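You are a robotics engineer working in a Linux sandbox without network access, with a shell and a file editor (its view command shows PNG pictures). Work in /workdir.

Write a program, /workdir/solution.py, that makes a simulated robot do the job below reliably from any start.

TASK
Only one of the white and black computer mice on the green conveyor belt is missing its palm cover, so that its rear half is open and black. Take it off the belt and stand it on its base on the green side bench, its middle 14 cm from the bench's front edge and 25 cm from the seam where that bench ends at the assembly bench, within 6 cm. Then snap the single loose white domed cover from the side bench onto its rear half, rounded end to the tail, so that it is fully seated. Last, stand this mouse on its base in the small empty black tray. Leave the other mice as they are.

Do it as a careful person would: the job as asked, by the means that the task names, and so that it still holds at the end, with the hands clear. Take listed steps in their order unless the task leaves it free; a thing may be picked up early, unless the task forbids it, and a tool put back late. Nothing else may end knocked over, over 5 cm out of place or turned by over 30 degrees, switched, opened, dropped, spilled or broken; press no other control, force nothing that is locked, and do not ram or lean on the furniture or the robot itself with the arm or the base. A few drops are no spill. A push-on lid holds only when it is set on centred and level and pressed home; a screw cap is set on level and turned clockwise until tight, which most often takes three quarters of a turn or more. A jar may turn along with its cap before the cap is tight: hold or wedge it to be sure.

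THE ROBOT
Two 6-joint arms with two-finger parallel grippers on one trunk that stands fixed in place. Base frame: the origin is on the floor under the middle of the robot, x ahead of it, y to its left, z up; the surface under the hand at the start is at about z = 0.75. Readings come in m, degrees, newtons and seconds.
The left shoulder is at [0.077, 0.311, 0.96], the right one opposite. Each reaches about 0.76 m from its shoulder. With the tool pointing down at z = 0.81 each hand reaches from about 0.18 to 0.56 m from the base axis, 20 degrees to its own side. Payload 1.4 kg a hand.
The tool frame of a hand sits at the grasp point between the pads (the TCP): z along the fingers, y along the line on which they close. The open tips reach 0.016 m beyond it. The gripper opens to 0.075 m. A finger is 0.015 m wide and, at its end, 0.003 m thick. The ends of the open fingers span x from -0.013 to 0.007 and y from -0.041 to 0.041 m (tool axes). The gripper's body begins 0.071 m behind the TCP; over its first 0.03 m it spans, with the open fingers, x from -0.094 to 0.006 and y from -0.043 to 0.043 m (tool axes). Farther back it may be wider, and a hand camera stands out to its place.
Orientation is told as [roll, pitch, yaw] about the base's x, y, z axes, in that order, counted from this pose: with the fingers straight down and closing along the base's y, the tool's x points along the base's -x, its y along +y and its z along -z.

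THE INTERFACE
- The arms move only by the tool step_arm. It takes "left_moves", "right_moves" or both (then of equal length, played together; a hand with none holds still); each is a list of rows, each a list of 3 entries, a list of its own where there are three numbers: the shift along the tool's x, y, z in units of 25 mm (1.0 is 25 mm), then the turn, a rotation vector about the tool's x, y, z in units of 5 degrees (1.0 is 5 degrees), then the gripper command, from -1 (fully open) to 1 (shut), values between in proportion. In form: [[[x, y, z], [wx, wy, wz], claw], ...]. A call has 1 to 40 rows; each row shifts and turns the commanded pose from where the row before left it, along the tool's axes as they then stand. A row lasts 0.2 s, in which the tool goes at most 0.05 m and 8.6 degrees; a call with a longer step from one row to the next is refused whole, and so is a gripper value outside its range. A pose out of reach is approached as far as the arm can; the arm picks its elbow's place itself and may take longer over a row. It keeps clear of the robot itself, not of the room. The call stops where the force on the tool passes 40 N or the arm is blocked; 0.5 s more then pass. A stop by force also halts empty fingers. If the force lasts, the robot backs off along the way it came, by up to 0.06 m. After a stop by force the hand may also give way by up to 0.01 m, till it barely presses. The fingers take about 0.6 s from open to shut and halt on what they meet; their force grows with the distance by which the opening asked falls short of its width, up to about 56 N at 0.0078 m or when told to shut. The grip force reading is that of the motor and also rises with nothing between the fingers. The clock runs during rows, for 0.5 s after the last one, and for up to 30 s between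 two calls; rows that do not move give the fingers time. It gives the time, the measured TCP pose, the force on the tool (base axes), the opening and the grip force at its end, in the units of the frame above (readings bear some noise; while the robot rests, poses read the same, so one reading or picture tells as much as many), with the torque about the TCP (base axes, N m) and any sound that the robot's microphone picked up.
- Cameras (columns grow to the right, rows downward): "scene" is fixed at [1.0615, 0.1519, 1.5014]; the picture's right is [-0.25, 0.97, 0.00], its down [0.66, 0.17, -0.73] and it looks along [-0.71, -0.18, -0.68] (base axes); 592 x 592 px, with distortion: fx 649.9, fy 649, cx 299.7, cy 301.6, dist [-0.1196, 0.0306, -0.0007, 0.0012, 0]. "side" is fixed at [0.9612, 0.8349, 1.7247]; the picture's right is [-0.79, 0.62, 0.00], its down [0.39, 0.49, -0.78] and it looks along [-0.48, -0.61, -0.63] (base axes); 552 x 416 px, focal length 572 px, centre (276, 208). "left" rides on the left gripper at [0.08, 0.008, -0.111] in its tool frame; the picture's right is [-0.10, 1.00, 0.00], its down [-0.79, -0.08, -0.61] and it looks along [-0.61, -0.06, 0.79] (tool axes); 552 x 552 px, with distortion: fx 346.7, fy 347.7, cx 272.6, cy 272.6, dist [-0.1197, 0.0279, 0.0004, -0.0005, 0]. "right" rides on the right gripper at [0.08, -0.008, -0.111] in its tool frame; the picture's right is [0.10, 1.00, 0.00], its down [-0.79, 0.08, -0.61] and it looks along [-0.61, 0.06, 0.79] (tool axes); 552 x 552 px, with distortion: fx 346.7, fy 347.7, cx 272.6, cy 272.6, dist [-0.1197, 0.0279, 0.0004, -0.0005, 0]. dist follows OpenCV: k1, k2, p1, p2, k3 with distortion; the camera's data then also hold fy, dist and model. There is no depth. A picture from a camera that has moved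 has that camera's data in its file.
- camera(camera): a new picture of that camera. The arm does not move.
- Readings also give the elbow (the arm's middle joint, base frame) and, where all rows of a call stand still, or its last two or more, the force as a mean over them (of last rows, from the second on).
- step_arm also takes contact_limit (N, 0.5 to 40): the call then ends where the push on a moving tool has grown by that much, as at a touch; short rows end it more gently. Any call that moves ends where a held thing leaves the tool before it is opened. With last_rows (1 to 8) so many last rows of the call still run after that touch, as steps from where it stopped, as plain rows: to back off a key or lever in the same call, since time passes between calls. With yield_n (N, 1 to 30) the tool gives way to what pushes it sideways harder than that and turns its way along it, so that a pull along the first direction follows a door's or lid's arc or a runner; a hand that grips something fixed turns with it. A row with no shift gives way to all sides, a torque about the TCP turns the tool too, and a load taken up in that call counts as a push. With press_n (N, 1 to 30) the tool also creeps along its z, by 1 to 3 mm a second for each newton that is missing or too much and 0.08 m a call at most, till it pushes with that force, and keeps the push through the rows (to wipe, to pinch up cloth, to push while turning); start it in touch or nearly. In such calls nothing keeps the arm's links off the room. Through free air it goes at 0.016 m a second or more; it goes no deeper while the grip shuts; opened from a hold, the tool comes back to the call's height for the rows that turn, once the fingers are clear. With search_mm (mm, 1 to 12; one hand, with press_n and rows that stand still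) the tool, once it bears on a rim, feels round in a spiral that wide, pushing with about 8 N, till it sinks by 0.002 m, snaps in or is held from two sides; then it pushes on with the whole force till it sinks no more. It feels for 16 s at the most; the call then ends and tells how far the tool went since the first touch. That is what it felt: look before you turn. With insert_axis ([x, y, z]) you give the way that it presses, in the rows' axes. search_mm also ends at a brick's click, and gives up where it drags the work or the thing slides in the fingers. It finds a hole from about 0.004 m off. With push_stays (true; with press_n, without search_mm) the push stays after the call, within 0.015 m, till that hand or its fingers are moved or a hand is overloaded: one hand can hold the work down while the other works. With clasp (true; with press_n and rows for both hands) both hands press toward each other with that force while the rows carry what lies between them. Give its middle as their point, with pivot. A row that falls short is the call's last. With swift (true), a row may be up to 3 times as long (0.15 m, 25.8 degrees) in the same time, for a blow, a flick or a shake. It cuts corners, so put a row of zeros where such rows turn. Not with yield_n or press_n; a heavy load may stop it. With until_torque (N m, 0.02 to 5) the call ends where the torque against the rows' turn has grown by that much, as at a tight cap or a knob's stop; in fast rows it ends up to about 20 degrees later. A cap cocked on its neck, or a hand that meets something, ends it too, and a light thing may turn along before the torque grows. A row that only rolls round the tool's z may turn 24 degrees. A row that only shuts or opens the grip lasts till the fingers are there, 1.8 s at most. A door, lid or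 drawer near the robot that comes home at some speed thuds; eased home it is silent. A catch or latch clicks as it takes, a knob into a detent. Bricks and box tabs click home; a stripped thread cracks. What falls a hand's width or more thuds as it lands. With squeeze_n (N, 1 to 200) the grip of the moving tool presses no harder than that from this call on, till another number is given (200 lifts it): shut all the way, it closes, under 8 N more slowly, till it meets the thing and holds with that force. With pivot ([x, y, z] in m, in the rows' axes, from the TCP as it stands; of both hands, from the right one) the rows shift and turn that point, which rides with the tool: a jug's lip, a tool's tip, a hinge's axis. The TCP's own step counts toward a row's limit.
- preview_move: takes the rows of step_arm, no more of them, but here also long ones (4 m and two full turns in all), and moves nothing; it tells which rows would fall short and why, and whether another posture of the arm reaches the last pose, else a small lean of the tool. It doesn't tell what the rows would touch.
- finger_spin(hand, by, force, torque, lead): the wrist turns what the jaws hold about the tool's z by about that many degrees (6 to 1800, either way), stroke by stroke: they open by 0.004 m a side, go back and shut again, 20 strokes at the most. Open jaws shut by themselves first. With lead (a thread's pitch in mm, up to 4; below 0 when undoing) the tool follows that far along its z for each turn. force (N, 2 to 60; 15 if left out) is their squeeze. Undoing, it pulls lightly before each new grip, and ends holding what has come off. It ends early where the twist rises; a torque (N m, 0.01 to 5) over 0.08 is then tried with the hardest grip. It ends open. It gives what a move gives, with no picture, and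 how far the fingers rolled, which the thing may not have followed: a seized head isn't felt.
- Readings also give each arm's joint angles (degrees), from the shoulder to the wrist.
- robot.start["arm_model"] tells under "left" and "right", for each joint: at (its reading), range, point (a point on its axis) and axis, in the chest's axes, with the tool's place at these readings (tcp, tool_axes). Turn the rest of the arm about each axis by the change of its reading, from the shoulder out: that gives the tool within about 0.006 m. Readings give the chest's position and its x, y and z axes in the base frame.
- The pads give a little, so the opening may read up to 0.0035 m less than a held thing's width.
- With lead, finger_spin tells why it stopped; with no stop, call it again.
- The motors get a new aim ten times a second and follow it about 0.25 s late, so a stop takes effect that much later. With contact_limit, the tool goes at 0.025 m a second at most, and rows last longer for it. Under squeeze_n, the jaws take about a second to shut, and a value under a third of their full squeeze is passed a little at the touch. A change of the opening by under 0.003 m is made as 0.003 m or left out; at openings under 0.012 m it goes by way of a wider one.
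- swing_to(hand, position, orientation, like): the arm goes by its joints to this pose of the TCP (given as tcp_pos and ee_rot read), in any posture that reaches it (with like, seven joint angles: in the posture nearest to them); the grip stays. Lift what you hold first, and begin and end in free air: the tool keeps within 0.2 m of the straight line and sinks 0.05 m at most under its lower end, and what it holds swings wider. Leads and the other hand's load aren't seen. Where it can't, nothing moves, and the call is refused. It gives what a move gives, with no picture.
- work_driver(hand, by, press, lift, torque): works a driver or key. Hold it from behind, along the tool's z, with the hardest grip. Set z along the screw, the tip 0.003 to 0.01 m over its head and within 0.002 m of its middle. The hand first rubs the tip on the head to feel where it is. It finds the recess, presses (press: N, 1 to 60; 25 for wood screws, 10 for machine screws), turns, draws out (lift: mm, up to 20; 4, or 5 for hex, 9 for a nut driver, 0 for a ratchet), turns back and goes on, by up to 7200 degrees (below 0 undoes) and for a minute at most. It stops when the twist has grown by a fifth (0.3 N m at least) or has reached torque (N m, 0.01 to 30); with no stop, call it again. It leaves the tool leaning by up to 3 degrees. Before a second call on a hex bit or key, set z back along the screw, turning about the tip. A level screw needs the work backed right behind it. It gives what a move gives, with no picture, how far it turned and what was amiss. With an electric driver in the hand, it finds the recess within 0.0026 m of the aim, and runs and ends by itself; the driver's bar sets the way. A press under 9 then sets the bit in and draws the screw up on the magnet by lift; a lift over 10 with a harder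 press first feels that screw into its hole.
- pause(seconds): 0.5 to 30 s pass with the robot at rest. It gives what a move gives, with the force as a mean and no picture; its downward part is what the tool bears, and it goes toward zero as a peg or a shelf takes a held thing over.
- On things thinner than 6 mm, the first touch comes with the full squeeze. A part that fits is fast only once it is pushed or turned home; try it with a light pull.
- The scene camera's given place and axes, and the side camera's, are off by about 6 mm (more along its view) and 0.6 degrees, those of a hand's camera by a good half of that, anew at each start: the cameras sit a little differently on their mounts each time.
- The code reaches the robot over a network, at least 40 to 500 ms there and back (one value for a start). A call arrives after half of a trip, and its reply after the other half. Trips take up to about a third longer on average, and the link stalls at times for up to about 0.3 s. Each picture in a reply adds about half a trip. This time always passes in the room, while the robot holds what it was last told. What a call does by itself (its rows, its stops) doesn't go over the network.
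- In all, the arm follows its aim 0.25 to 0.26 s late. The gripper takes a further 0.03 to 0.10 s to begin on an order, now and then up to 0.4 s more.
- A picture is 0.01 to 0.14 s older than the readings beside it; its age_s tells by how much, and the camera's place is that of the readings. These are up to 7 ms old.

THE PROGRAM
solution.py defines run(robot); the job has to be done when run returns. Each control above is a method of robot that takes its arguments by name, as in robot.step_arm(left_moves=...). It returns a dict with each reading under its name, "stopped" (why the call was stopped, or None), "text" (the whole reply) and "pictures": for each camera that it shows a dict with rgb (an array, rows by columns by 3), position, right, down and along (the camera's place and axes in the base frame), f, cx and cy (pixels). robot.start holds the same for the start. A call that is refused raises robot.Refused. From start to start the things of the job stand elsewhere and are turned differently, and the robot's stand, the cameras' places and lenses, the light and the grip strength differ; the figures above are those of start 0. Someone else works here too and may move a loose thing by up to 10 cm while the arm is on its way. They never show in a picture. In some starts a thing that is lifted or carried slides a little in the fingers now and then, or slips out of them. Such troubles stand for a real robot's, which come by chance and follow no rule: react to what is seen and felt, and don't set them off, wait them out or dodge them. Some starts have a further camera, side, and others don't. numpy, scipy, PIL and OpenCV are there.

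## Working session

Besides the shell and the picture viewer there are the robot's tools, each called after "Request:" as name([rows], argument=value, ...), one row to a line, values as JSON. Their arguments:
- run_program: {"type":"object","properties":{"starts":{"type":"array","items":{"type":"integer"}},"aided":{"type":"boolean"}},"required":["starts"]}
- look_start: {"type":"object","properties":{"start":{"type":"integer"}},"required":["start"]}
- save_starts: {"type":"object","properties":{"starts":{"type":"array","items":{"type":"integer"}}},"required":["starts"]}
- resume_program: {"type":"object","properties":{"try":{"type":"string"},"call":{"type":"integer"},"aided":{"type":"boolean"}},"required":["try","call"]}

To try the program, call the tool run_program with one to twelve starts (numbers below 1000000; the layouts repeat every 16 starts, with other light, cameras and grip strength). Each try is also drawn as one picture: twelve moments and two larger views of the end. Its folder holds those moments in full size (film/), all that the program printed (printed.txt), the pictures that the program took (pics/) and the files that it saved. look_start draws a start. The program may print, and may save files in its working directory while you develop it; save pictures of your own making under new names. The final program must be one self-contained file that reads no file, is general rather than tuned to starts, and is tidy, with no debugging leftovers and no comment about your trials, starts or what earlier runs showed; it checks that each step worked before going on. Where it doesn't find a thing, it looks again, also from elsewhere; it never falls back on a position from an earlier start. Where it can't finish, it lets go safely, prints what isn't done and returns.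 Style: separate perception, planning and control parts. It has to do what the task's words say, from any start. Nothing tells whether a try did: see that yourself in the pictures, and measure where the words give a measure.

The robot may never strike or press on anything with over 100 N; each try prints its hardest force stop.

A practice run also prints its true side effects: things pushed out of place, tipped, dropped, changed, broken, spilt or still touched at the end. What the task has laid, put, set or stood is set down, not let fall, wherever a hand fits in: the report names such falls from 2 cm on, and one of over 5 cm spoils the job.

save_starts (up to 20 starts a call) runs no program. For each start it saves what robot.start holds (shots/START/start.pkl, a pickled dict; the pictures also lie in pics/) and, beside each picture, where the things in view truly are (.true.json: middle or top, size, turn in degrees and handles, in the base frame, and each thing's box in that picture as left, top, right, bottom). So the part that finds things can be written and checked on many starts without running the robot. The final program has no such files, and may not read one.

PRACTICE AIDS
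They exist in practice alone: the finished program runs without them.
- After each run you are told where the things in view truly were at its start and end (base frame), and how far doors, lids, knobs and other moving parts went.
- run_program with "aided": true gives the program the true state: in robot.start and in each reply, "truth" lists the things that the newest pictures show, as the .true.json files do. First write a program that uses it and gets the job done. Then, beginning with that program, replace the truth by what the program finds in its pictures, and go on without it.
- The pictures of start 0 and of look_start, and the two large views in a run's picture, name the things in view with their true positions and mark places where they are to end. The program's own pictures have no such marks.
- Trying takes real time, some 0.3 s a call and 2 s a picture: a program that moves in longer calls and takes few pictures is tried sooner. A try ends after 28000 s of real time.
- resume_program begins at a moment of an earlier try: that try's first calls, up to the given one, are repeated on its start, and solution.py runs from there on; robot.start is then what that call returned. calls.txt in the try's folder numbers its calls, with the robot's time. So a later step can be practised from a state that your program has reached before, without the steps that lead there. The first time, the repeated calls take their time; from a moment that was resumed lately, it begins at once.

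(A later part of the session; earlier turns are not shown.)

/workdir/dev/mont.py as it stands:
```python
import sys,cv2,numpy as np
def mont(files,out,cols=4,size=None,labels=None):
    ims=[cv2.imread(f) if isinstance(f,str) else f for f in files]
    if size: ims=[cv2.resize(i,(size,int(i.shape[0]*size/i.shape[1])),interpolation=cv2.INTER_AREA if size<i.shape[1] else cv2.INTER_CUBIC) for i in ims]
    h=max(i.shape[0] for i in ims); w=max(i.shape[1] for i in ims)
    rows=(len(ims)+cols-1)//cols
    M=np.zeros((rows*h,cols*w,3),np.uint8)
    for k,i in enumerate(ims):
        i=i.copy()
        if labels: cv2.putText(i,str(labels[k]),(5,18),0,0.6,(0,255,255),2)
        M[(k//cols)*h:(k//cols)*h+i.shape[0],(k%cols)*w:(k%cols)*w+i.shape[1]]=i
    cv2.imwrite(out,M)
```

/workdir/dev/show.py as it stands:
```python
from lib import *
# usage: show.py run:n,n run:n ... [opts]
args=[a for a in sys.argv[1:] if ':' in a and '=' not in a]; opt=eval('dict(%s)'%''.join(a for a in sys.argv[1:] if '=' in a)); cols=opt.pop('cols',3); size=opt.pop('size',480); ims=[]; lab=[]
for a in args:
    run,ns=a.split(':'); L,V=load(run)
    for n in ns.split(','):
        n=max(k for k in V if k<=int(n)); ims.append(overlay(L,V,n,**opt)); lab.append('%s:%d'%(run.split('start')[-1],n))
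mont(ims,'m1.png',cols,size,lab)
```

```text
truly, at the start (base frame, m): loose-covered mouse middle [0.625, 0.195, 0.772], turned 99.0 degrees; side bench top [0.34, 0.08, 0.75], turned -90.0 degrees; black tray top [0.289, -0.324, 0.754], turned 54.0 degrees; white palm cover middle [0.34, -0.07, 0.762], turned -90.0 degrees; bag of light guides middle [0.355, 0.5, 0.798], turned -90.0 degrees; black parts tray middle [0.289, -0.324, 0.76], turned 54.0 degrees; frosted light guide middle [0.515, -0.215, 0.757], turned -81.0 degrees; frosted light guide middle [0.53, -0.238, 0.759], turned 0.0 degrees; frosted light guide middle [0.543, -0.225, 0.752], turned -157.0 degrees; left mouse button middle [0.558, -0.024, 0.78], turned to -0.0 degrees (shut 0.0, open 1.0); frosted light guide middle [0.545, -0.239, 0.758], turned -134.0 degrees; yellow thumb button middle [0.568, -0.04, 0.775], slid to -0.0 (shut 0.0, open 0.001); frosted light guide middle [0.548, -0.251, 0.76], turned -110.0 degrees; scroll wheel middle [0.555, -0.004, 0.777], turned to -0.0 degrees (shut 0.0, open 360.0); frosted light guide middle [0.555, -0.264, 0.77], turned -180.0 degrees; yellow speed button middle [0.579, -0.011, 0.787], slid to -0.0 (shut 0.0, open 0.001)
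truly, at the end (base frame, m): loose-covered mouse middle [0.337, 0.094, 0.769], turned 61.0 degrees; side bench top [0.34, 0.08, 0.75], turned -90.0 degrees; black tray top [0.289, -0.324, 0.754], turned 54.0 degrees; bag of light guides middle [0.355, 0.5, 0.798], turned -90.0 degrees; black parts tray middle [0.289, -0.324, 0.76], turned 54.0 degrees; left mouse button middle [0.554, 0.639, 0.78], turned to -0.0 degrees (shut 0.0, open 1.0); yellow thumb button middle [0.564, 0.623, 0.775], slid to -0.0 (shut 0.0, open 0.001); scroll wheel middle [0.55, 0.659, 0.777], turned to -0.0 degrees (shut 0.0, open 360.0); right mouse button middle [0.574, 0.318, 0.78], turned to -0.0 degrees (shut 0.0, open 1.0); scroll wheel middle [0.566, 0.3, 0.777], turned to -0.0 degrees (shut 0.0, open 360.0); yellow speed button middle [0.574, 0.653, 0.787], slid to -0.0 (shut 0.0, open 0.001); right mouse button middle [0.562, 0.674, 0.78], turned to -0.0 degrees (shut 0.0, open 1.0); frosted light guide middle [0.53, -0.238, 0.759], turned 0.0 degrees; frosted light guide middle [0.556, -0.268, 0.761], turned -111.0 degrees; frosted light guide middle [0.555, -0.264, 0.77], turned -180.0 degrees; frosted light guide middle [0.548, -0.251, 0.76], turned -110.0 degrees
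truly, parts that move: left mouse button turns from 0 (shut) to 1 (open) degrees: -0 at the start, -0 to -0 on the way, -0 at the end; yellow thumb button slides from 0 (shut) to 1 (open) mm: -0 at the start, -0 to -0 on the way, -0 at the end; scroll wheel turns from 0 (shut) to 360 (open) degrees: -0 at the start, -0 to -0 on the way, -0 at the end; yellow speed button slides from 0 (shut) to 1 (open) mm: -0 at the start, -0 to -0 on the way, -0 at the end; left mouse button turns from 0 (shut) to 1 (open) degrees: -0 at the start, -0 to -0 on the way, -0 at the end; left mouse button turns from 0 (shut) to 1 (open) degrees: -0 at the start, -0 to -0 on the way, -0 at the end; scroll wheel turns from 0 (shut) to 360 (open) degrees: -0 at the start, -0 to -0 on the way, -0 at the end; right mouse button turns from 0 (shut) to 1 (open) degrees: -0 at the start, -0 to -0 on the way, -0 at the end
Looking again, because injected drop
Looking again, because the cover is not where it was
Looking again, because the cover is not where it was
Looking again, because the cover is not where it was
Looking again, because the cover is not where it was
Looking again, because the cover is not where it was
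Looking again, because the cover is not where it was
Looking again, because the cover is not on th

start 9: the program ran to its end; ended at 379 s after 205 calls; force stops 0; side effects: none; picture: runs/050_start9/film.png
truly, at the start (base frame, m): loose-covered mouse middle [0.63, 0.243, 0.772], turned -82.0 degrees; side bench top [0.34, 0.13, 0.75], turned -90.0 degrees; black tray top [0.361, -0.317, 0.754], turned 162.0 degrees; bag of light guides middle [0.355, 0.551, 0.798], turned -90.0 degrees; white palm cover middle [0.34, -0.02, 0.762], turned -90.0 degrees; frosted light guide middle [0.515, -0.165, 0.757], turned -81.0 degrees; black parts tray middle [0.361, -0.317, 0.76], turned 162.0 degrees; frosted light guide middle [0.53, -0.188, 0.759], turned 0.0 degrees; frosted light guide middle [0.543, -0.175, 0.752], turned -157.0 degrees; frosted light guide middle [0.545, -0.189, 0.758], turned -134.0 degrees; frosted light guide middle [0.548, -0.201, 0.76], turned -110.0 degrees; left mouse button middle [0.558, 0.026, 0.78], turned to -0.0 degrees (shut 0.0, open 1.0); frosted light guide middle [0.555, -0.214, 0.77], turned -179.0 degrees; yellow thumb button middle [0.568, 0.01, 0.775], slid to -0.0 (shut 0.0, open 0.001); frosted light guide middle [0.556, -0.218, 0.761], turned -111.0 degrees; scroll wheel middle [0.555, 0.046, 0.777], turned to -0.0 degrees (shut 0.0, open 360.0)
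truly, at the end (base frame, m): loose-covered mouse middle [0.362, -0.314, 0.773], turned -25.0 degrees; side bench top [0.34, 0.13, 0.75], turned -90.0 degrees; black tray top [0.361, -0.317, 0.754], turned 162.0 degrees; bag of light guides middle [0.355, 0.551, 0.798], turned -90.0 degrees; scroll wheel middle [0.347, -0.345, 0.778], turned to 0.0 degrees (shut 0.0, open 360.0); right mouse button middle [0.334, -0.33, 0.781], turned to -0.0 degrees (shut 0.0, open 1.0); left mouse button middle [0.367, -0.345, 0.781], turned to -0.0 degrees (shut 0.0, open 1.0); yellow speed button middle [0.358, -0.322, 0.788], slid to -0.0 (shut 0.0, open 0.001); yellow thumb button middle [0.384, -0.338, 0.776], slid to -0.0 (shut 0.0, open 0.001); frosted light guide middle [0.366, -0.304, 0.782], turned -25.0 degrees; black parts tray middle [0.361, -0.317, 0.76], turned 162.0 degrees; white palm cover middle [0.378, -0.279, 0.778], turned -26.0 degrees; right mouse button middle [0.574, 0.368, 0.78], turned to -0.0 degrees (shut 0.0, open 1.0); scroll wheel middle [0.566, 0.35, 0.777], turned to -0.0 degrees (shut 0.0, open 360.0); left mouse button middle [0.574, 0.332, 0.78], turned to -0.0 degrees (shut 0.0, open 1.0); left mouse button middle [0.553, 0.689, 0.78], turned to -0.0 degrees (shut 0.0, open 1.0)
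truly, parts that move: left mouse button turns from 0 (shut) to 1 (open) degrees: -0 at the start, -0 to -0 on the way, -0 at the end; yellow thumb button slides from 0 (shut) to 1 (open) mm: -0 at the start, -0 to -0 on the way, -0 at the end; scroll wheel turns from 0 (shut) to 360 (open) degrees: -0 at the start, -0 to -0 on the way, 0 at the end; right mouse button turns from 0 (shut) to 1 (open) degrees: -0 at the start, -0 to -0 on the way, -0 at the end; scroll wheel turns from 0 (shut) to 360 (open) degrees: -0 at the start, -0 to -0 on the way, -0 at the end; left mouse button turns from 0 (shut) to 1 (open) degrees: -0 at the start, -0 to -0 on the way, -0 at the end; yellow speed button slides from 0 (shut) to 1 (open) mm: -0 at the start, -0 to -0 on the way, -0 at the end; left mouse button turns from 0 (shut) to 1 (open) degrees: -0 at the start, -0 to -0 on the way, -0 at the end
Looking again, because injected drop
Done.
end 205 t=379

start 12: the program ran to its end; ended at 1306 s after 314 calls; force stops 0; side effects: none; picture: runs/050_start12/film.png
truly, at the start (base frame, m): loose-covered mouse middle [0.614, 0.251, 0.772], turned -90.0 degrees; side bench top [0.29, 0.18, 0.75], turned -90.0 degrees; black tray top [0.321, -0.15, 0.754], turned 156.0 degrees; black parts tray middle [0.321, -0.15, 0.76], turned 156.0 degrees; white palm cover middle [0.29, 0.03, 0.762], turned -90.0 degrees; frosted light guide middle [0.465, -0.115, 0.757], turned -81.0 degrees; frosted light guide middle [0.48, -0.138, 0.759], turned 0.0 degrees; frosted light guide middle [0.493, -0.125, 0.752], turned -157.0 degrees; frosted light guide middle [0.495, -0.139, 0.758], turned -134.0 degrees; frosted light guide middle [0.498, -0.151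, 0.76], turned -110.0 degrees; frosted light guide middle [0.505, -0.164, 0.77], turned -180.0 degrees; frosted light guide middle [0.506, -0.168, 0.761], turned -111.0 degrees; frosted light guide middle [0.52, -0.152, 0.767], turned 52.0 degrees; frosted light guide middle [0.512, -0.174, 0.754], turned -131.0 degrees; frosted light guide middle [0.52, -0.175, 0.762], turned -8.0 degrees; left mouse button middle [0.524, 0.382, 0.78], turned to -0.0 degrees (shut 0.0, open 1.0)
truly, at the end (base frame, m): loose-covered mouse middle [0.298, 0.201, 0.769], turned -22.0 degrees; side bench top [0.29, 0.18, 0.75], turned -90.0 degrees; black tray top [0.321, -0.15, 0.754], turned 156.0 degrees; bag of light guides middle [0.305, 0.6, 0.798], turned -90.0 degrees; scroll wheel middle [0.516, 0.4, 0.777], turned to -0.0 degrees (shut 0.0, open 360.0); right mouse button middle [0.524, 0.418, 0.78], turned to -0.0 degrees (shut 0.0, open 1.0); left mouse button middle [0.524, 0.382, 0.78], turned to -0.0 degrees (shut 0.0, open 1.0); yellow speed button middle [0.541, 0.4, 0.787], slid to -0.0 (shut 0.0, open 0.001); white palm cover middle [0.336, 0.209, 0.774], turned -62.0 degrees; yellow thumb button middle [0.538, 0.369, 0.775], slid to -0.0 (shut 0.0, open 0.001); yellow speed button middle [0.295, 0.192, 0.784], slid to -0.0 (shut 0.0, open 0.001); finished mouse middle [0.551, 0.4, 0.772], turned -90.0 degrees; frosted light guide middle [0.561, 0.4, 0.781], turned -90.0 degrees; right mouse button middle [0.271, 0.184, 0.777], turned to -0.0 degrees (shut 0.0, open 1.0); left mouse button middle [0.305, 0.17, 0.777], turned to -0.0 degrees (shut 0.0, open 1.0); scroll wheel middle [0.285, 0.169, 0.774], turned to -0.0 degrees (shut 0.0, open 360.0)
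truly, parts that move: left mouse button turns from 0 (shut) to 1 (open) degrees: -0 at the start, -0 to -0 on the way, -0 at the end; scroll wheel turns from 0 (shut) to 360 (open) degrees: -0 at the start, -0 to -0 on the way, -0 at the end; right mouse button turns from 0 (shut) to 1 (open) degrees: -0 at the start, -0 to -0 on the way, -0 at the end; left mouse button turns from 0 (shut) to 1 (open) degrees: -0 at the start, -0 to -0 on the way, -0 at the end; yellow speed button slides from 0 (shut) to 1 (open) mm: -0 at the start, -0 to -0 on the way, -0 at the end; yellow thumb button slides from 0 (shut) to 1 (open) mm: -0 at the start, -0 to -0 on the way, -0 at the end; left mouse button turns from 0 (shut) to 1 (open) degrees: -0 at the start, -0 to -0 on the way, -0 at the end; right mouse button turns from 0 (shut) to 1 (open) degrees: -0 at the start, -0 to -0 on the way, -0 at the end
Looking again, because injected drop
Looking again, because the cover is not in sight
Looking again, because the cover is not in sight
Looking again, because the cover is not in sight
Looking again, because the cover is not in sight
Looking again, because the cover is not in sight
Looking again, because the cover is not in sight
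Looking again, because the cover is not in sight
Looking again, becau

start 218: the program ran to its end; ended at 305 s after 207 calls; force stops 0; side effects: none; picture: runs/050_start218/film.png
truly, at the start (base frame, m): loose-covered mouse middle [0.697, 0.188, 0.772], turned -93.0 degrees; side bench top [0.39, 0.18, 0.75], turned -90.0 degrees; black tray top [0.421, -0.154, 0.754], turned 13.0 degrees; white palm cover middle [0.39, 0.03, 0.762], turned -90.0 degrees; black parts tray middle [0.421, -0.154, 0.76], turned 13.0 degrees; scroll wheel middle [0.605, 0.096, 0.777], turned to -0.0 degrees (shut 0.0, open 360.0); right mouse button middle [0.618, 0.111, 0.78], turned to -0.0 degrees (shut 0.0, open 1.0); left mouse button middle [0.608, 0.076, 0.78], turned to -0.0 degrees (shut 0.0, open 1.0); yellow speed button middle [0.629, 0.089, 0.787], slid to -0.0 (shut 0.0, open 0.001); frosted light guide middle [0.565, -0.115, 0.757], turned -81.0 degrees; yellow thumb button middle [0.618, 0.06, 0.775], slid to -0.0 (shut 0.0, open 0.001); frosted light guide middle [0.58, -0.138, 0.759], turned 0.0 degrees; finished mouse middle [0.638, 0.087, 0.772], turned -105.0 degrees; scroll wheel middle [0.662, 0.19, 0.777], turned to -0.0 degrees (shut 0.0, open 360.0); frosted light guide middle [0.649, 0.084, 0.781], turned -105.0 degrees; left mouse button middle [0.669, 0.171, 0.78], turned to -0.0 degrees (shut 0.0, open 1.0)
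truly, at the end (base frame, m): loose-covered mouse middle [0.42, -0.161, 0.773], turned -145.0 degrees; side bench top [0.39, 0.18, 0.75], turned -90.0 degrees; black tray top [0.421, -0.154, 0.754], turned 13.0 degrees; bag of light guides middle [0.405, 0.6, 0.798], turned -90.0 degrees; white palm cover middle [0.442, -0.193, 0.778], turned -146.0 degrees; yellow thumb button middle [0.388, -0.169, 0.776], slid to -0.0 (shut 0.0, open 0.001); frosted light guide middle [0.426, -0.17, 0.782], turned -145.0 degrees; left mouse button middle [0.39, -0.15, 0.781], turned to -0.0 degrees (shut 0.0, open 1.0); yellow speed button middle [0.415, -0.153, 0.788], slid to -0.0 (shut 0.0, open 0.001); scroll wheel middle [0.616, 0.4, 0.777], turned to -0.0 degrees (shut 0.0, open 360.0); right mouse button middle [0.624, 0.418, 0.78], turned to -0.0 degrees (shut 0.0, open 1.0); scroll wheel middle [0.4, -0.133, 0.778], turned to 0.0 degrees (shut 0.0, open 360.0); black parts tray middle [0.421, -0.154, 0.76], turned 13.0 degrees; left mouse button middle [0.624, 0.382, 0.78], turned to -0.0 degrees (shut 0.0, open 1.0); right mouse button middle [0.42, -0.129, 0.781], turned to -0.0 degrees (shut 0.0, open 1.0); yellow speed button middle [0.641, 0.4, 0.787], slid to -0.0 (shut 0.0, open 0.001)
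truly, parts that move: scroll wheel turns from 0 (shut) to 360 (open) degrees: -0 at the start, -0 to -0 on the way, -0 at the end; right mouse button turns from 0 (shut) to 1 (open) degrees: -0 at the start, -0 to -0 on the way, -0 at the end; left mouse button turns from 0 (shut) to 1 (open) degrees: -0 at the start, -0 to -0 on the way, -0 at the end; yellow speed button slides from 0 (shut) to 1 (open) mm: -0 at the start, -0 to -0 on the way, -0 at the end; yellow thumb button slides from 0 (shut) to 1 (open) mm: -0 at the start, -0 to -0 on the way, -0 at the end; scroll wheel turns from 0 (shut) to 360 (open) degrees: -0 at the start, -0 to -0 on the way, -0 at the end; left mouse button turns from 0 (shut) to 1 (open) degrees: -0 at the start, -0 to -0 on the way, -0 at the end; scroll wheel turns from 0 (shut) to 360 (open) degrees: -0 at the start, -0 to -0 on the way, 0 at the end
Looking again, because the left arm was stopped
Done.
end 207 t=305

start 122: the program ran to its end; ended at 380 s after 250 calls; force stops 0; side effects: none; picture: runs/050_start122/film.png
truly, at the start (base frame, m): loose-covered mouse middle [0.697, 0.188, 0.772], turned -93.0 degrees; side bench top [0.39, 0.18, 0.75], turned -90.0 degrees; black tray top [0.421, -0.154, 0.754], turned 13.0 degrees; black parts tray middle [0.421, -0.154, 0.76], turned 13.0 degrees; white palm cover middle [0.39, 0.03, 0.762], turned -90.0 degrees; scroll wheel middle [0.605, 0.096, 0.777], turned to -0.0 degrees (shut 0.0, open 360.0); right mouse button middle [0.618, 0.111, 0.78], turned to -0.0 degrees (shut 0.0, open 1.0); left mouse button middle [0.608, 0.076, 0.78], turned to -0.0 degrees (shut 0.0, open 1.0); frosted light guide middle [0.565, -0.115, 0.757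], turned -81.0 degrees; yellow speed button middle [0.629, 0.089, 0.787], slid to -0.0 (shut 0.0, open 0.001); frosted light guide middle [0.58, -0.138, 0.759], turned 0.0 degrees; yellow thumb button middle [0.618, 0.06, 0.775], slid to -0.0 (shut 0.0, open 0.001); frosted light guide middle [0.595, -0.139, 0.758], turned -134.0 degrees; frosted light guide middle [0.593, -0.125, 0.752], turned -157.0 degrees; frosted light guide middle [0.598, -0.151, 0.76], turned -110.0 degrees; finished mouse middle [0.638, 0.087, 0.772], turned -105.0 degrees
truly, at the end (base frame, m): loose-covered mouse middle [0.424, -0.153, 0.773], turned 5.0 degrees; side bench top [0.39, 0.18, 0.75], turned -90.0 degrees; black tray top [0.421, -0.154, 0.754], turned 13.0 degrees; bag of light guides middle [0.405, 0.6, 0.798], turned -90.0 degrees; right mouse button middle [0.408, -0.181, 0.781], turned to -0.0 degrees (shut 0.0, open 1.0); scroll wheel middle [0.427, -0.188, 0.778], turned to -0.0 degrees (shut 0.0, open 360.0); left mouse button middle [0.445, -0.178, 0.781], turned to -0.0 degrees (shut 0.0, open 1.0); yellow speed button middle [0.425, -0.163, 0.788], slid to -0.0 (shut 0.0, open 0.001); scroll wheel middle [0.616, 0.4, 0.777], turned to -0.0 degrees (shut 0.0, open 360.0); frosted light guide middle [0.423, -0.143, 0.782], turned 5.0 degrees; right mouse button middle [0.624, 0.418, 0.78], turned to -0.0 degrees (shut 0.0, open 1.0); yellow thumb button middle [0.456, -0.163, 0.776], slid to -0.0 (shut 0.0, open 0.001); black parts tray middle [0.421, -0.154, 0.76], turned 13.0 degrees; left mouse button middle [0.624, 0.382, 0.78], turned to -0.0 degrees (shut 0.0, open 1.0); yellow speed button middle [0.641, 0.4, 0.787], slid to -0.0 (shut 0.0, open 0.001);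 white palm cover middle [0.421, -0.115, 0.778], turned 5.0 degrees
truly, parts that move: scroll wheel turns from 0 (shut) to 360 (open) degrees: -0 at the start, -0 to -0 on the way, -0 at the end; right mouse button turns from 0 (shut) to 1 (open) degrees: -0 at the start, -0 to -0 on the way, -0 at the end; left mouse button turns from 0 (shut) to 1 (open) degrees: -0 at the start, -0 to -0 on the way, -0 at the end; yellow speed button slides from 0 (shut) to 1 (open) mm: -0 at the start, -0 to -0 on the way, -0 at the end; yellow thumb button slides from 0 (shut) to 1 (open) mm: -0 at the start, -0 to -0 on the way, -0 at the end; left mouse button turns from 0 (shut) to 1 (open) degrees: -0 at the start, -0 to -0 on the way, -0 at the end; left mouse button turns from 0 (shut) to 1 (open) degrees: -0 at the start, -0 to -0 on the way, -0 at the end; scroll wheel turns from 0 (shut) to 360 (open) degrees: -0 at the start, -0 to -0 on the way, -0 at the end
Looking again, because the tray is out of reach
Done.
end 250 t=379

start 142: the program ran to its end; ended at 253 s after 167 calls; force stops 0; side effects: none; picture: runs/050_start142/film.png
truly, at the start (base frame, m): loose-covered mouse middle [0.714, 0.155, 0.772], turned -119.0 degrees; side bench top [0.34, 0.08, 0.75], turned -90.0 degrees; black tray top [0.38, -0.287, 0.754], turned -72.0 degrees; bag of light guides middle [0.355, 0.5, 0.798], turned -90.0 degrees; black parts tray middle [0.38, -0.287, 0.76], turned -72.0 degrees; white palm cover middle [0.34, -0.07, 0.762], turned -90.0 degrees; frosted light guide middle [0.515, -0.215, 0.757], turned -81.0 degrees; frosted light guide middle [0.53, -0.238, 0.759], turned 0.0 degrees; frosted light guide middle [0.543, -0.225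, 0.752], turned -157.0 degrees; frosted light guide middle [0.545, -0.239, 0.758], turned -134.0 degrees; frosted light guide middle [0.548, -0.251, 0.76], turned -110.0 degrees; frosted light guide middle [0.555, -0.264, 0.77], turned -180.0 degrees; frosted light guide middle [0.556, -0.268, 0.761], turned -111.0 degrees; frosted light guide middle [0.57, -0.252, 0.767], turned 52.0 degrees; frosted light guide middle [0.562, -0.274, 0.754], turned -131.0 degrees; frosted light guide middle [0.57, -0.275, 0.762], turned -8.0 degrees
truly, at the end (base frame, m): loose-covered mouse middle [0.376, -0.288, 0.773], turned 107.0 degrees; side bench top [0.34, 0.08, 0.75], turned -90.0 degrees; black tray top [0.38, -0.287, 0.754], turned -72.0 degrees; bag of light guides middle [0.355, 0.5, 0.798], turned -90.0 degrees; white palm cover middle [0.339, -0.299, 0.778], turned 107.0 degrees; frosted light guide middle [0.365, -0.291, 0.782], turned 107.0 degrees; yellow speed button middle [0.385, -0.285, 0.788], slid to -0.0 (shut 0.0, open 0.001); right mouse button middle [0.406, -0.297, 0.781], turned to -0.0 degrees (shut 0.0, open 1.0); black parts tray middle [0.38, -0.287, 0.76], turned -72.0 degrees; scroll wheel middle [0.409, -0.277, 0.778], turned to 0.0 degrees (shut 0.0, open 360.0); left mouse button middle [0.396, -0.262, 0.781], turned to -0.0 degrees (shut 0.0, open 1.0); yellow thumb button middle [0.378, -0.254, 0.776], slid to -0.0 (shut 0.0, open 0.001); left mouse button middle [0.554, 0.639, 0.78], turned to -0.0 degrees (shut 0.0, open 1.0); yellow thumb button middle [0.564, 0.623, 0.775], slid to -0.0 (shut 0.0, open 0.001); right mouse button middle [0.574, 0.318, 0.78], turned to -0.0 degrees (shut 0.0, open 1.0); frosted light guide middle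 [0.53, -0.238, 0.759], turned 0.0 degrees
truly, parts that move: left mouse button turns from 0 (shut) to 1 (open) degrees: -0 at the start, -0 to -0 on the way, -0 at the end; yellow thumb button slides from 0 (shut) to 1 (open) mm: -0 at the start, -0 to -0 on the way, -0 at the end; right mouse button turns from 0 (shut) to 1 (open) degrees: -0 at the start, -0 to -0 on the way, -0 at the end; scroll wheel turns from 0 (shut) to 360 (open) degrees: -0 at the start, -0 to -0 on the way, 0 at the end; right mouse button turns from 0 (shut) to 1 (open) degrees: -0 at the start, -0 to -0 on the way, -0 at the end; scroll wheel turns from 0 (shut) to 360 (open) degrees: -0 at the start, -0 to -0 on the way, -0 at the end; left mouse button turns from 0 (shut) to 1 (open) degrees: -0 at the start, -0 to -0 on the way, -0 at the end; right mouse button turns from 0 (shut) to 1 (open) degrees: -0 at the start, -0 to -0 on the way, -0 at the end
Done.
end 167 t=253

start 213: the program ran to its end; ended at 316 s after 158 calls; force stops 0; side effects: none; picture: runs/050_start213/film.png
truly, at the start (base frame, m): loose-covered mouse middle [0.636, 0.129, 0.772], turned -155.0 degrees; side bench top [0.34, 0.08, 0.75], turned -90.0 degrees; black tray top [0.35, -0.358, 0.754], turned -168.0 degrees; bag of light guides middle [0.355, 0.5, 0.798], turned -90.0 degrees; white palm cover middle [0.34, -0.07, 0.762], turned -90.0 degrees; black parts tray middle [0.35, -0.358, 0.76], turned -168.0 degrees; frosted light guide middle [0.515, -0.215, 0.757], turned -81.0 degrees; frosted light guide middle [0.53, -0.238, 0.759], turned 0.0 degrees; frosted light guide middle [0.545, -0.239, 0.758], turned -134.0 degrees; frosted light guide middle [0.543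, -0.225, 0.752], turned -157.0 degrees; frosted light guide middle [0.548, -0.251, 0.76], turned -110.0 degrees; frosted light guide middle [0.555, -0.264, 0.77], turned -180.0 degrees; frosted light guide middle [0.556, -0.268, 0.761], turned -111.0 degrees; frosted light guide middle [0.57, -0.252, 0.767], turned 52.0 degrees; frosted light guide middle [0.562, -0.274, 0.754], turned -131.0 degrees; frosted light guide middle [0.57, -0.275, 0.762], turned -8.0 degrees
truly, at the end (base frame, m): loose-covered mouse middle [0.35, -0.355, 0.773], turned 5.0 degrees; side bench top [0.34, 0.08, 0.75], turned -90.0 degrees; black tray top [0.35, -0.358, 0.754], turned -168.0 degrees; bag of light guides middle [0.355, 0.5, 0.798], turned -90.0 degrees; right mouse button middle [0.334, -0.383, 0.781], turned to -0.0 degrees (shut 0.0, open 1.0); yellow speed button middle [0.351, -0.364, 0.788], slid to -0.0 (shut 0.0, open 0.001); scroll wheel middle [0.353, -0.389, 0.778], turned to 0.0 degrees (shut 0.0, open 360.0); left mouse button middle [0.37, -0.38, 0.781], turned to -0.0 degrees (shut 0.0, open 1.0); frosted light guide middle [0.349, -0.344, 0.782], turned 5.0 degrees; yellow thumb button middle [0.381, -0.365, 0.776], slid to -0.0 (shut 0.0, open 0.001); white palm cover middle [0.346, -0.316, 0.778], turned 5.0 degrees; black parts tray middle [0.35, -0.358, 0.76], turned -168.0 degrees; right mouse button middle [0.574, 0.318, 0.78], turned to -0.0 degrees (shut 0.0, open 1.0); scroll wheel middle [0.566, 0.3, 0.777], turned to -0.0 degrees (shut 0.0, open 360.0); frosted light guide middle [0.53, -0.238, 0.759], turned 0.0 degrees; frosted light guide middle [0.556, -0.268, 0.761], turned -111.0 degrees
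truly, parts that move: left mouse button turns from 0 (shut) to 1 (open) degrees: -0 at the start, -0 to -0 on the way, -0 at the end; scroll wheel turns from 0 (shut) to 360 (open) degrees: -0 at the start, -0 to -0 on the way, -0 at the end; right mouse button turns from 0 (shut) to 1 (open) degrees: -0 at the start, -0 to -0 on the way, -0 at the end; scroll wheel turns from 0 (shut) to 360 (open) degrees: -0 at the start, -0 to -0 on the way, -0 at the end; right mouse button turns from 0 (shut) to 1 (open) degrees: -0 at the start, -0 to -0 on the way, -0 at the end; yellow thumb button slides from 0 (shut) to 1 (open) mm: -0 at the start, -0 to -0 on the way, -0 at the end; left mouse button turns from 0 (shut) to 1 (open) degrees: -0 at the start, -0 to -0 on the way, -0 at the end; yellow speed button slides from 0 (shut) to 1 (open) mm: -0 at the start, -0 to -0 on the way, -0 at the end
Done.
end 158 t=315

start 111: the program ran to its end; ended at 253 s after 156 calls; force stops 0; side effects: none; picture: runs/050_start111/film.png
truly, at the start (base frame, m): loose-covered mouse middle [0.645, 0.188, 0.772], turned -130.0 degrees; side bench top [0.34, 0.13, 0.75], turned -90.0 degrees; black tray top [0.352, -0.268, 0.754], turned 120.0 degrees; bag of light guides middle [0.355, 0.55, 0.798], turned -90.0 degrees; black parts tray middle [0.352, -0.268, 0.76], turned 120.0 degrees; white palm cover middle [0.34, -0.02, 0.762], turned -90.0 degrees; frosted light guide middle [0.515, -0.165, 0.757], turned -81.0 degrees; frosted light guide middle [0.53, -0.188, 0.759], turned 0.0 degrees; frosted light guide middle [0.545, -0.189, 0.758], turned -134.0 degrees; frosted light guide middle [0.548, -0.201, 0.76], turned -110.0 degrees; frosted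 light guide middle [0.543, -0.175, 0.752], turned -157.0 degrees; frosted light guide middle [0.555, -0.214, 0.77], turned -180.0 degrees; frosted light guide middle [0.556, -0.218, 0.761], turned -111.0 degrees; frosted light guide middle [0.57, -0.202, 0.767], turned 52.0 degrees; frosted light guide middle [0.562, -0.224, 0.754], turned -131.0 degrees; frosted light guide middle [0.57, -0.225, 0.762], turned -8.0 degrees
truly, at the end (base frame, m): loose-covered mouse middle [0.351, -0.269, 0.773], turned 127.0 degrees; side bench top [0.34, 0.13, 0.75], turned -90.0 degrees; black tray top [0.352, -0.268, 0.754], turned 120.0 degrees; bag of light guides middle [0.355, 0.55, 0.798], turned -90.0 degrees; white palm cover middle [0.32, -0.293, 0.778], turned 127.0 degrees; frosted light guide middle [0.342, -0.276, 0.782], turned 127.0 degrees; yellow speed button middle [0.358, -0.264, 0.788], slid to -0.0 (shut 0.0, open 0.001); right mouse button middle [0.383, -0.268, 0.781], turned to -0.0 degrees (shut 0.0, open 1.0); black parts tray middle [0.352, -0.268, 0.76], turned 120.0 degrees; yellow thumb button middle [0.342, -0.237, 0.776], slid to -0.0 (shut 0.0, open 0.001); scroll wheel middle [0.378, -0.248, 0.778], turned to 0.0 degrees (shut 0.0, open 360.0); left mouse button middle [0.36, -0.239, 0.781], turned to -0.0 degrees (shut 0.0, open 1.0); right mouse button middle [0.574, 0.368, 0.78], turned to -0.0 degrees (shut 0.0, open 1.0); scroll wheel middle [0.566, 0.35, 0.777], turned to -0.0 degrees (shut 0.0, open 360.0); left mouse button middle [0.574, 0.332, 0.78], turned to -0.0 degrees (shut 0.0, open 1.0); yellow speed button middle [0.591, 0.35, 0.787], slid to -0.0 (shut 0.0, open 0.001)
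truly, parts that move: right mouse button turns from 0 (shut) to 1 (open) degrees: -0 at the start, -0 to -0 on the way, -0 at the end; scroll wheel turns from 0 (shut) to 360 (open) degrees: -0 at the start, -0 to -0 on the way, -0 at the end; left mouse button turns from 0 (shut) to 1 (open) degrees: -0 at the start, -0 to -0 on the way, -0 at the end; yellow speed button slides from 0 (shut) to 1 (open) mm: -0 at the start, -0 to -0 on the way, -0 at the end; yellow thumb button slides from 0 (shut) to 1 (open) mm: -0 at the start, -0 to -0 on the way, -0 at the end; left mouse button turns from 0 (shut) to 1 (open) degrees: -0 at the start, -0 to -0 on the way, -0 at the end; scroll wheel turns from 0 (shut) to 360 (open) degrees: -0 at the start, -0 to -0 on the way, -0 at the end; scroll wheel turns from 0 (shut) to 360 (open) degrees: -0 at the start, -0 to -0 on the way, -0 at the end
Done.
end 156 t=253

start 159: the program ran to its end; ended at 256 s after 161 calls; force stops 0; side effects: none; picture: runs/050_start159/film.png
truly, at the start (base frame, m): loose-covered mouse middle [0.645, 0.188, 0.772], turned -130.0 degrees; side bench top [0.34, 0.13, 0.75], turned -90.0 degrees; black tray top [0.352, -0.268, 0.754], turned 120.0 degrees; bag of light guides middle [0.355, 0.55, 0.798], turned -90.0 degrees; white palm cover middle [0.34, -0.02, 0.762], turned -90.0 degrees; black parts tray middle [0.352, -0.268, 0.76], turned 120.0 degrees; frosted light guide middle [0.515, -0.165, 0.757], turned -81.0 degrees; frosted light guide middle [0.53, -0.188, 0.759], turned 0.0 degrees; frosted light guide middle [0.545, -0.189, 0.758], turned -134.0 degrees; frosted light guide middle [0.543, -0.175, 0.752], turned -157.0 degrees; left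 mouse button middle [0.554, 0.689, 0.78], turned to -0.0 degrees (shut 0.0, open 1.0); frosted light guide middle [0.548, -0.201, 0.76], turned -110.0 degrees; frosted light guide middle [0.555, -0.214, 0.77], turned -180.0 degrees; right mouse button middle [0.574, 0.368, 0.78], turned to -0.0 degrees (shut 0.0, open 1.0); frosted light guide middle [0.556, -0.218, 0.761], turned -111.0 degrees; scroll wheel middle [0.566, 0.35, 0.777], turned to -0.0 degrees (shut 0.0, open 360.0)
truly, at the end (base frame, m): loose-covered mouse middle [0.35, -0.271, 0.773], turned 127.0 degrees; side bench top [0.34, 0.13, 0.75], turned -90.0 degrees; black tray top [0.352, -0.268, 0.754], turned 120.0 degrees; bag of light guides middle [0.355, 0.55, 0.798], turned -90.0 degrees; white palm cover middle [0.32, -0.294, 0.778], turned 128.0 degrees; frosted light guide middle [0.342, -0.277, 0.782], turned 127.0 degrees; yellow speed button middle [0.358, -0.265, 0.788], slid to -0.0 (shut 0.0, open 0.001); right mouse button middle [0.382, -0.269, 0.781], turned to -0.0 degrees (shut 0.0, open 1.0); black parts tray middle [0.352, -0.268, 0.76], turned 120.0 degrees; yellow thumb button middle [0.342, -0.239, 0.776], slid to -0.0 (shut 0.0, open 0.001); scroll wheel middle [0.378, -0.25, 0.778], turned to -0.0 degrees (shut 0.0, open 360.0); left mouse button middle [0.36, -0.24, 0.781], turned to -0.0 degrees (shut 0.0, open 1.0); right mouse button middle [0.574, 0.368, 0.78], turned to -0.0 degrees (shut 0.0, open 1.0); scroll wheel middle [0.566, 0.35, 0.777], turned to -0.0 degrees (shut 0.0, open 360.0); left mouse button middle [0.574, 0.332, 0.78], turned to -0.0 degrees (shut 0.0, open 1.0); yellow speed button middle [0.591, 0.35, 0.787], slid to -0.0 (shut 0.0, open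 0.001)
truly, parts that move: left mouse button turns from 0 (shut) to 1 (open) degrees: -0 at the start, -0 to -0 on the way, -0 at the end; right mouse button turns from 0 (shut) to 1 (open) degrees: -0 at the start, -0 to -0 on the way, -0 at the end; scroll wheel turns from 0 (shut) to 360 (open) degrees: -0 at the start, -0 to -0 on the way, -0 at the end; left mouse button turns from 0 (shut) to 1 (open) degrees: -0 at the start, -0 to -0 on the way, -0 at the end; yellow speed button slides from 0 (shut) to 1 (open) mm: -0 at the start, -0 to -0 on the way, -0 at the end; yellow thumb button slides from 0 (shut) to 1 (open) mm: -0 at the start, -0 to -0 on the way, -0 at the end; left mouse button turns from 0 (shut) to 1 (open) degrees: -0 at the start, -0 to -0 on the way, -0 at the end; scroll wheel turns from 0 (shut) to 360 (open) degrees: -0 at the start, -0 to -0 on the way, -0 at the end
Done.
end 161 t=255
```

```bash
cd /workdir; for s in 4 7 12; do echo == $s; sed -n '/FAULT dropped/,$p' runs/050_start$s/out.txt | head -42 | cut -c1-170; done
```

```text
== 4
FAULT dropped cover (362 73 799 h-32 l1)
   TROUBLE 66 injected drop ['bring_cover', 'fetch', 'move']
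Looking again, because injected drop
# 66 t=141 recover
# 69 t=150 survey
    ? 72 mouse 0.52 ['(593 28 750 h-15 l0)'] 3.6s
    ? 72 tray 0.52 ['(296 -308 750 h53 l0)'] 1.7s
    ? 72 open mouse 0.52 ['(354 129 750 h-46 l0)'] 3.5s
# 72 t=158 examine
    ? 75 mouse front 0.045 ['(342 134 750 h-44 l1)'] 0.1s
    ? 75 mouse 0.02 [] 0.1s
cover by 75 [53.3 12.4 -8.5  1.9  8.1 40.8]
# 75 t=173 seat_cover
      . 78 cover ['1.00/112', '1.00/112'] [-4.1 -3.7  2.1  0.4  1.  -0.7]
      . 78 open mouse ['0.89/206', '0.89/206'] [ 0.6 -1.2 -1.6  0.7  0.5  0.3]
error 78 [52.5  7.7 -4.5  1.   9.  39.6] False
# 78 t=180 examine
    ? 81 mouse front 0.045 ['(342 135 750 h-44 l1)'] 0.1s
    ? 81 mouse 0.02 [] 0.1s
cover by 81 None
   TROUBLE 81 the cover is not on the mouse ['seat_cover', 'hand_for_cover']
Looking again, because the cover is not on the mouse
# 81 t=187 recover
# 81 t=187 survey
    ? 83 mouse 0.52 ['(593 28 750 h-15 l0)'] 3.8s
    ? 83 tray 0.52 ['(296 -308 750 h53 l0)'] 1.7s
    ? 83 open mouse 0.52 ['(354 130 750 h-46 l0)'] 3.4s
# 83 t=193 examine
    ? 86 mouse front 0.045 ['(343 134 750 h-44 l1)'] 0.2s
    ? 86 mouse 0.02 [] 0.1s
cover by 86 [52.8 10.7 -7.   1.2  8.8 40.5]
# 86 t=208 seat_cover
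      . 89 cover ['0.99/112', '0.99/112'] [-1.9 -3.6  0.8  0.6  0.4 -0.5]
      . 89 open mouse ['0.91/207', '0.91/207'] [ 1.4 -1.2 -1.2  0.5  0.5  0.1]
error 89 [52.4  7.7 -4.7  1.   9.1 39.8] False
# 89 t=216 examine
    ? 92 mouse front 0.045 ['(343 135 749 h-44 l1)'] 0.1s
    ? 92 mouse 0.02 [] 0.1s
cover by 92 None
   TROUBLE 92 the cover is not on the mouse ['seat_cover', 'hand_for_cover']
Looking again, because the cover is not on the mouse
# 92 t=222 recover
== 7
FAULT dropped cover (315 81 800 h128 l2)
   TROUBLE 61 injected drop ['bring_cover', 'fetch', 'move']
Looking again, because injected drop
# 61 t=129 recover
# 64 t=135 survey
    ? 67 mouse 0.52 ['(583 -14 749 h-14 l0)', '(594 299 750 h0 l0)'] 4.1s
    ? 67 tray 0.52 ['(286 -326 749 h144 l0)'] 1.6s
    ? 67 open mouse 0.52 ['(336 92 749 h151 l0)'] 3.5s
# 67 t=143 examine
    ? 70 mouse front 0.045 [] 0.2s
    ? 70 mouse front 0.14 [] 1.5s
    ? 70 mouse front 0.14 [] 5.2s
    ? 73 mouse front 0.045 ['(337 82 751 h155 l3)'] 0.1s
    ? 73 mouse 0.02 [] 0.1s
cover by 73 [-20.2 -16.6  -5.1 -21.9  16.6  95.2]
# 73 t=173 seat_cover
      . 76 cover ['0.06/124', '0.14/117'] None
    ? 76 cover 0.04 [] 0.1s
   TROUBLE 76 the cover is not where it was ['seat_cover', 'cover_error', 'cover_error', 'sight']
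Looking again, because the cover is not where it was
# 76 t=181 recover
# 76 t=181 survey
    ? 79 mouse 0.52 ['(583 -14 749 h-14 l0)', '(594 299 750 h0 l0)'] 4.4s
    ? 79 tray 0.52 ['(286 -326 749 h144 l0)'] 1.8s
    ? 79 open mouse 0.52 ['(337 92 749 h151 l0)'] 4.1s
# 79 t=189 examine
    ? 82 mouse front 0.045 ['(343 85 752 h155 l2)'] 0.2s
    ? 82 mouse 0.02 [] 0.1s
cover by 82 [-16.2 -19.8   4.1  17.7 -33.2 -30.8]
# 82 t=209 seat_cover
      . 85 cover ['0.97/122', '0.99/120'] [ 3.2  0.8 -7.1 -2.3 -4.   0.5]
      . 85 open mouse ['0.92/173', '0.93/173'] [ 6.1  0.3 -5.9 -1.9 -0.4 -1.2]
error 85 [-15.8 -22.4   6.5  16.4 -35.4 -31. ] False
# 85 t=214 examine
    ? 88 mouse front 0.045 [] 0.2s
    ? 88 mouse front 0.14 [] 1.6s
    ? 88 mouse front 0.14 [] 5.6s
    ? 91 mouse front 0.045 ['(336 82 750 h155 l2)'] 0.1s
    ? 91 mouse 0.02 [] 0.1s
cover by 91 [-19.2 -16.4  -5.8 -23.3  16.   93.9]
      . 95 cover ['0.06/126', '0.24/138'] None
    ? 95 cover 0.04 [] 0.1s
== 12
FAULT dropped cover (315 213 799 h59 l4)
   TROUBLE 66 injected drop ['bring_cover', 'fetch', 'move']
Looking again, because injected drop
# 66 t=144 recover
# 69 t=150 survey
    ? 72 mouse 0.52 ['(545 383 750 h0 l0)', '(536 69 750 h-14 l0)'] 4.6s
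    ? 72 tray 0.52 ['(322 -170 749 h66 l0)'] 2.0s
    ? 72 open mouse 0.52 [] 4.0s
    ? 72 mouse 0.52 ['(545 383 750 h0 l0)', '(536 69 750 h-14 l0)'] 4.6s
    ? 72 mouse front 0.52 [] 3.5s
    ? 73 open mouse 0.52 [] 2.6s
    ? 73 mouse 0.52 ['(544 403 750 h-1 l0)', '(531 90 750 h-15 l0)'] 2.9s
    ? 73 mouse front 0.52 ['(543 403 750 h0 l0)'] 2.3s
    ? 76 open mouse 0.26 [] 2.6s
    ? 76 mouse 0.26 [] 2.5s
    ? 76 mouse front 0.26 [] 2.1s
    ? 80 open mouse 0.26 [] 2.7s
    ? 80 mouse 0.26 ['(564 401 767 h0 l3)', '(549 89 756 h-15 l3)'] 2.8s
    ? 80 mouse front 0.26 ['(564 401 766 h0 l3)', '(550 88 755 h-16 l3)'] 2.2s
    ? 83 open mouse 0.26 ['(311 183 756 h67 l2)'] 2.7s
# 83 t=230 examine
    ? 86 mouse front 0.045 ['(305 195 752 h67 l3)'] 0.1s
    ? 86 mouse 0.02 [] 0.1s
cover by 86 None
    ? 86 cover 0.52 ['(571 386 750 h-3 l0)', '(560 60 750 h-7 l0)'] 2.4s
    ? 86 cover 0.52 ['(577 411 750 h-3 l0)', '(562 82 750 h-18 l0)'] 1.3s
    ? 86 cover 0.26 [] 1.1s
    ? 86 cover 0.26 ['(627 415 753 h-1 l5)', '(594 76 760 h-4 l2)'] 1.6s
    ? 86 cover 0.26 [] 1.3s
    ? 90 cover 0.26 [] 0.5s
    ? 93 cover 0.26 ['(588 86 751 h-17 l9)'] 1.6s
    ? 97 cover 0.26 [] 1.4s
   TROUBLE 97 the cover is not in sight ['survey', 'locate']
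Looking again, because the cover is not in sight
# 97 t=282 recover
# 97 t=282 survey
    ? 99 mouse 0.52 ['(545 383 750 h0 l0)', '(536 69 750 h-14 l0)'] 4.1s
    ? 99 tray 0.52 ['(322 -170 749 h66 l0)'] 1.7s
    ? 99 open mouse 0.52 [] 3.7s
    ? 99 mouse 0.52 ['(545 383 750 h0 l0)', '(536 69 750 h-14 l0)'] 4.4s
    ? 99 mouse front 0.52 [] 3.4s
    ? 100 open mouse 0.52 [] 2.5s
```

```bash
cd /workdir/dev; export OMP_NUM_THREADS=1 OPENBLAS_NUM_THREADS=1; grep -n "def overlay" -A28 lib.py; grep -n "def load" -A16 lib.py
```

```text
30:def overlay(L,V,n,crop=None,z=1,marks=True):
31-    v=toview(V[n]); im=(255*(v.rgb[...,::-1]/255)**.75).astype(np.uint8).copy()
32-    x0,y0,x1,y1=crop or (0,0,*v.size); im=cv2.resize(im[y0:y1,x0:x1],None,fx=z,fy=z,interpolation=cv2.INTER_CUBIC)
33-    if marks:
34-        cs,_=cv2.findContours(cv2.resize(v.hidden[y0:y1,x0:x1],None,fx=z,fy=z),cv2.RETR_LIST,cv2.CHAIN_APPROX_SIMPLE); cv2.drawContours(im,cs,-1,(255,0,0),1)
35-        F=[e for e in L if e['kind']=='fit' and e['n']==n]; y=36
36-        for sh in sorted({e['shape'] for e in F}):
37-            f=max([e for e in F if e['shape']==sh],key=lambda e:e['support']*min(e['count'],60))
38-            h=[e for e in L if e['kind'] in ('track','find') and e['n']==n and SHAPES[e['what']] is globals()[sh]]
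39-            if h: v.hidden=np.unpackbits(h[0]['hidden'])[:v.hidden.size].reshape(v.hidden.shape)
40-            for r in find_edges(v,globals()[sh],f['T'],2,4):
41-                u=v.pixels(apply(f['T'],r['points'])); ok=(r['strength']>.1)&(abs(((u-r['found'])*r['normal']).sum(1))<1)
42-                for p,k in zip((u-[x0,y0]+.5)*z-.5,ok): cv2.circle(im,(int(round(p[0])),int(round(p[1]))),1,(0,255,0) if k else (0,0,255),-1)
43-            cv2.putText(im,'%s %.2f %d'%(sh,f['support'],f['count']),(5,y),0,.5,(0,255,255),1); y+=16
44-    return im
45-def pic(path,bal=True):
46-    d=json.load(open(path.replace('.png','.json'))); d["rgb"]=cv2.imread(path)[...,::-1]; return View(d,white_balance(cv2.imread(re.sub(r"\d+_(\w+\.png)$",r"000_\1",path))[...,::-1]) if bal else np.float32(1))
47-def where(T): return '(%d %d %d h%d l%d)' % (*(T[:3, 3] / MM), wrap(yaw_of(T) + 90), lean_of(T))
28:def load(run):
29-    L=pickle.load(open((glob.glob(f'/workdir/runs/{run}/log.pkl') or glob.glob(f'/workdir/runs/{run}*/log.pkl'))[0],'rb')); return L,{e['n']:e for e in L if e['kind']=='view'}
30-def overlay(L,V,n,crop=None,z=1,marks=True):
31-    v=toview(V[n]); im=(255*(v.rgb[...,::-1]/255)**.75).astype(np.uint8).copy()
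32-    x0,y0,x1,y1=crop or (0,0,*v.size); im=cv2.resize(im[y0:y1,x0:x1],None,fx=z,fy=z,interpolation=cv2.INTER_CUBIC)
33-    if marks:
34-        cs,_=cv2.findContours(cv2.resize(v.hidden[y0:y1,x0:x1],None,fx=z,fy=z),cv2.RETR_LIST,cv2.CHAIN_APPROX_SIMPLE); cv2.drawContours(im,cs,-1,(255,0,0),1)
35-        F=[e for e in L if e['kind']=='fit' and e['n']==n]; y=36
36-        for sh in sorted({e['shape'] for e in F}):
37-            f=max([e for e in F if e['shape']==sh],key=lambda e:e['support']*min(e['count'],60))
38-            h=[e for e in L if e['kind'] in ('track','find') and e['n']==n and SHAPES[e['what']] is globals()[sh]]
39-            if h: v.hidden=np.unpackbits(h[0]['hidden'])[:v.hidden.size].reshape(v.hidden.shape)
40-            for r in find_edges(v,globals()[sh],f['T'],2,4):
41-                u=v.pixels(apply(f['T'],r['points'])); ok=(r['strength']>.1)&(abs(((u-r['found'])*r['normal']).sum(1))<1)
42-                for p,k in zip((u-[x0,y0]+.5)*z-.5,ok): cv2.circle(im,(int(round(p[0])),int(round(p[1]))),1,(0,255,0) if k else (0,0,255),-1)
43-            cv2.putText(im,'%s %.2f %d'%(sh,f['support'],f['count']),(5,y),0,.5,(0,255,255),1); y+=16
44-    return im
```

```bash
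cd /workdir/dev; export OMP_NUM_THREADS=1 OPENBLAS_NUM_THREADS=1; sed -i 's|im=(255\*(v.rgb\[...,::-1\]/255)\*\*.75)|im=(255*np.clip(v.rgb[...,::-1]/255,0,1)**.75)|' lib.py; python show.py 050_start4:75,78,81 050_start7:70,73,82,85,88 050_start12:86 marks=False,size=450
```

```text
(no output)
```

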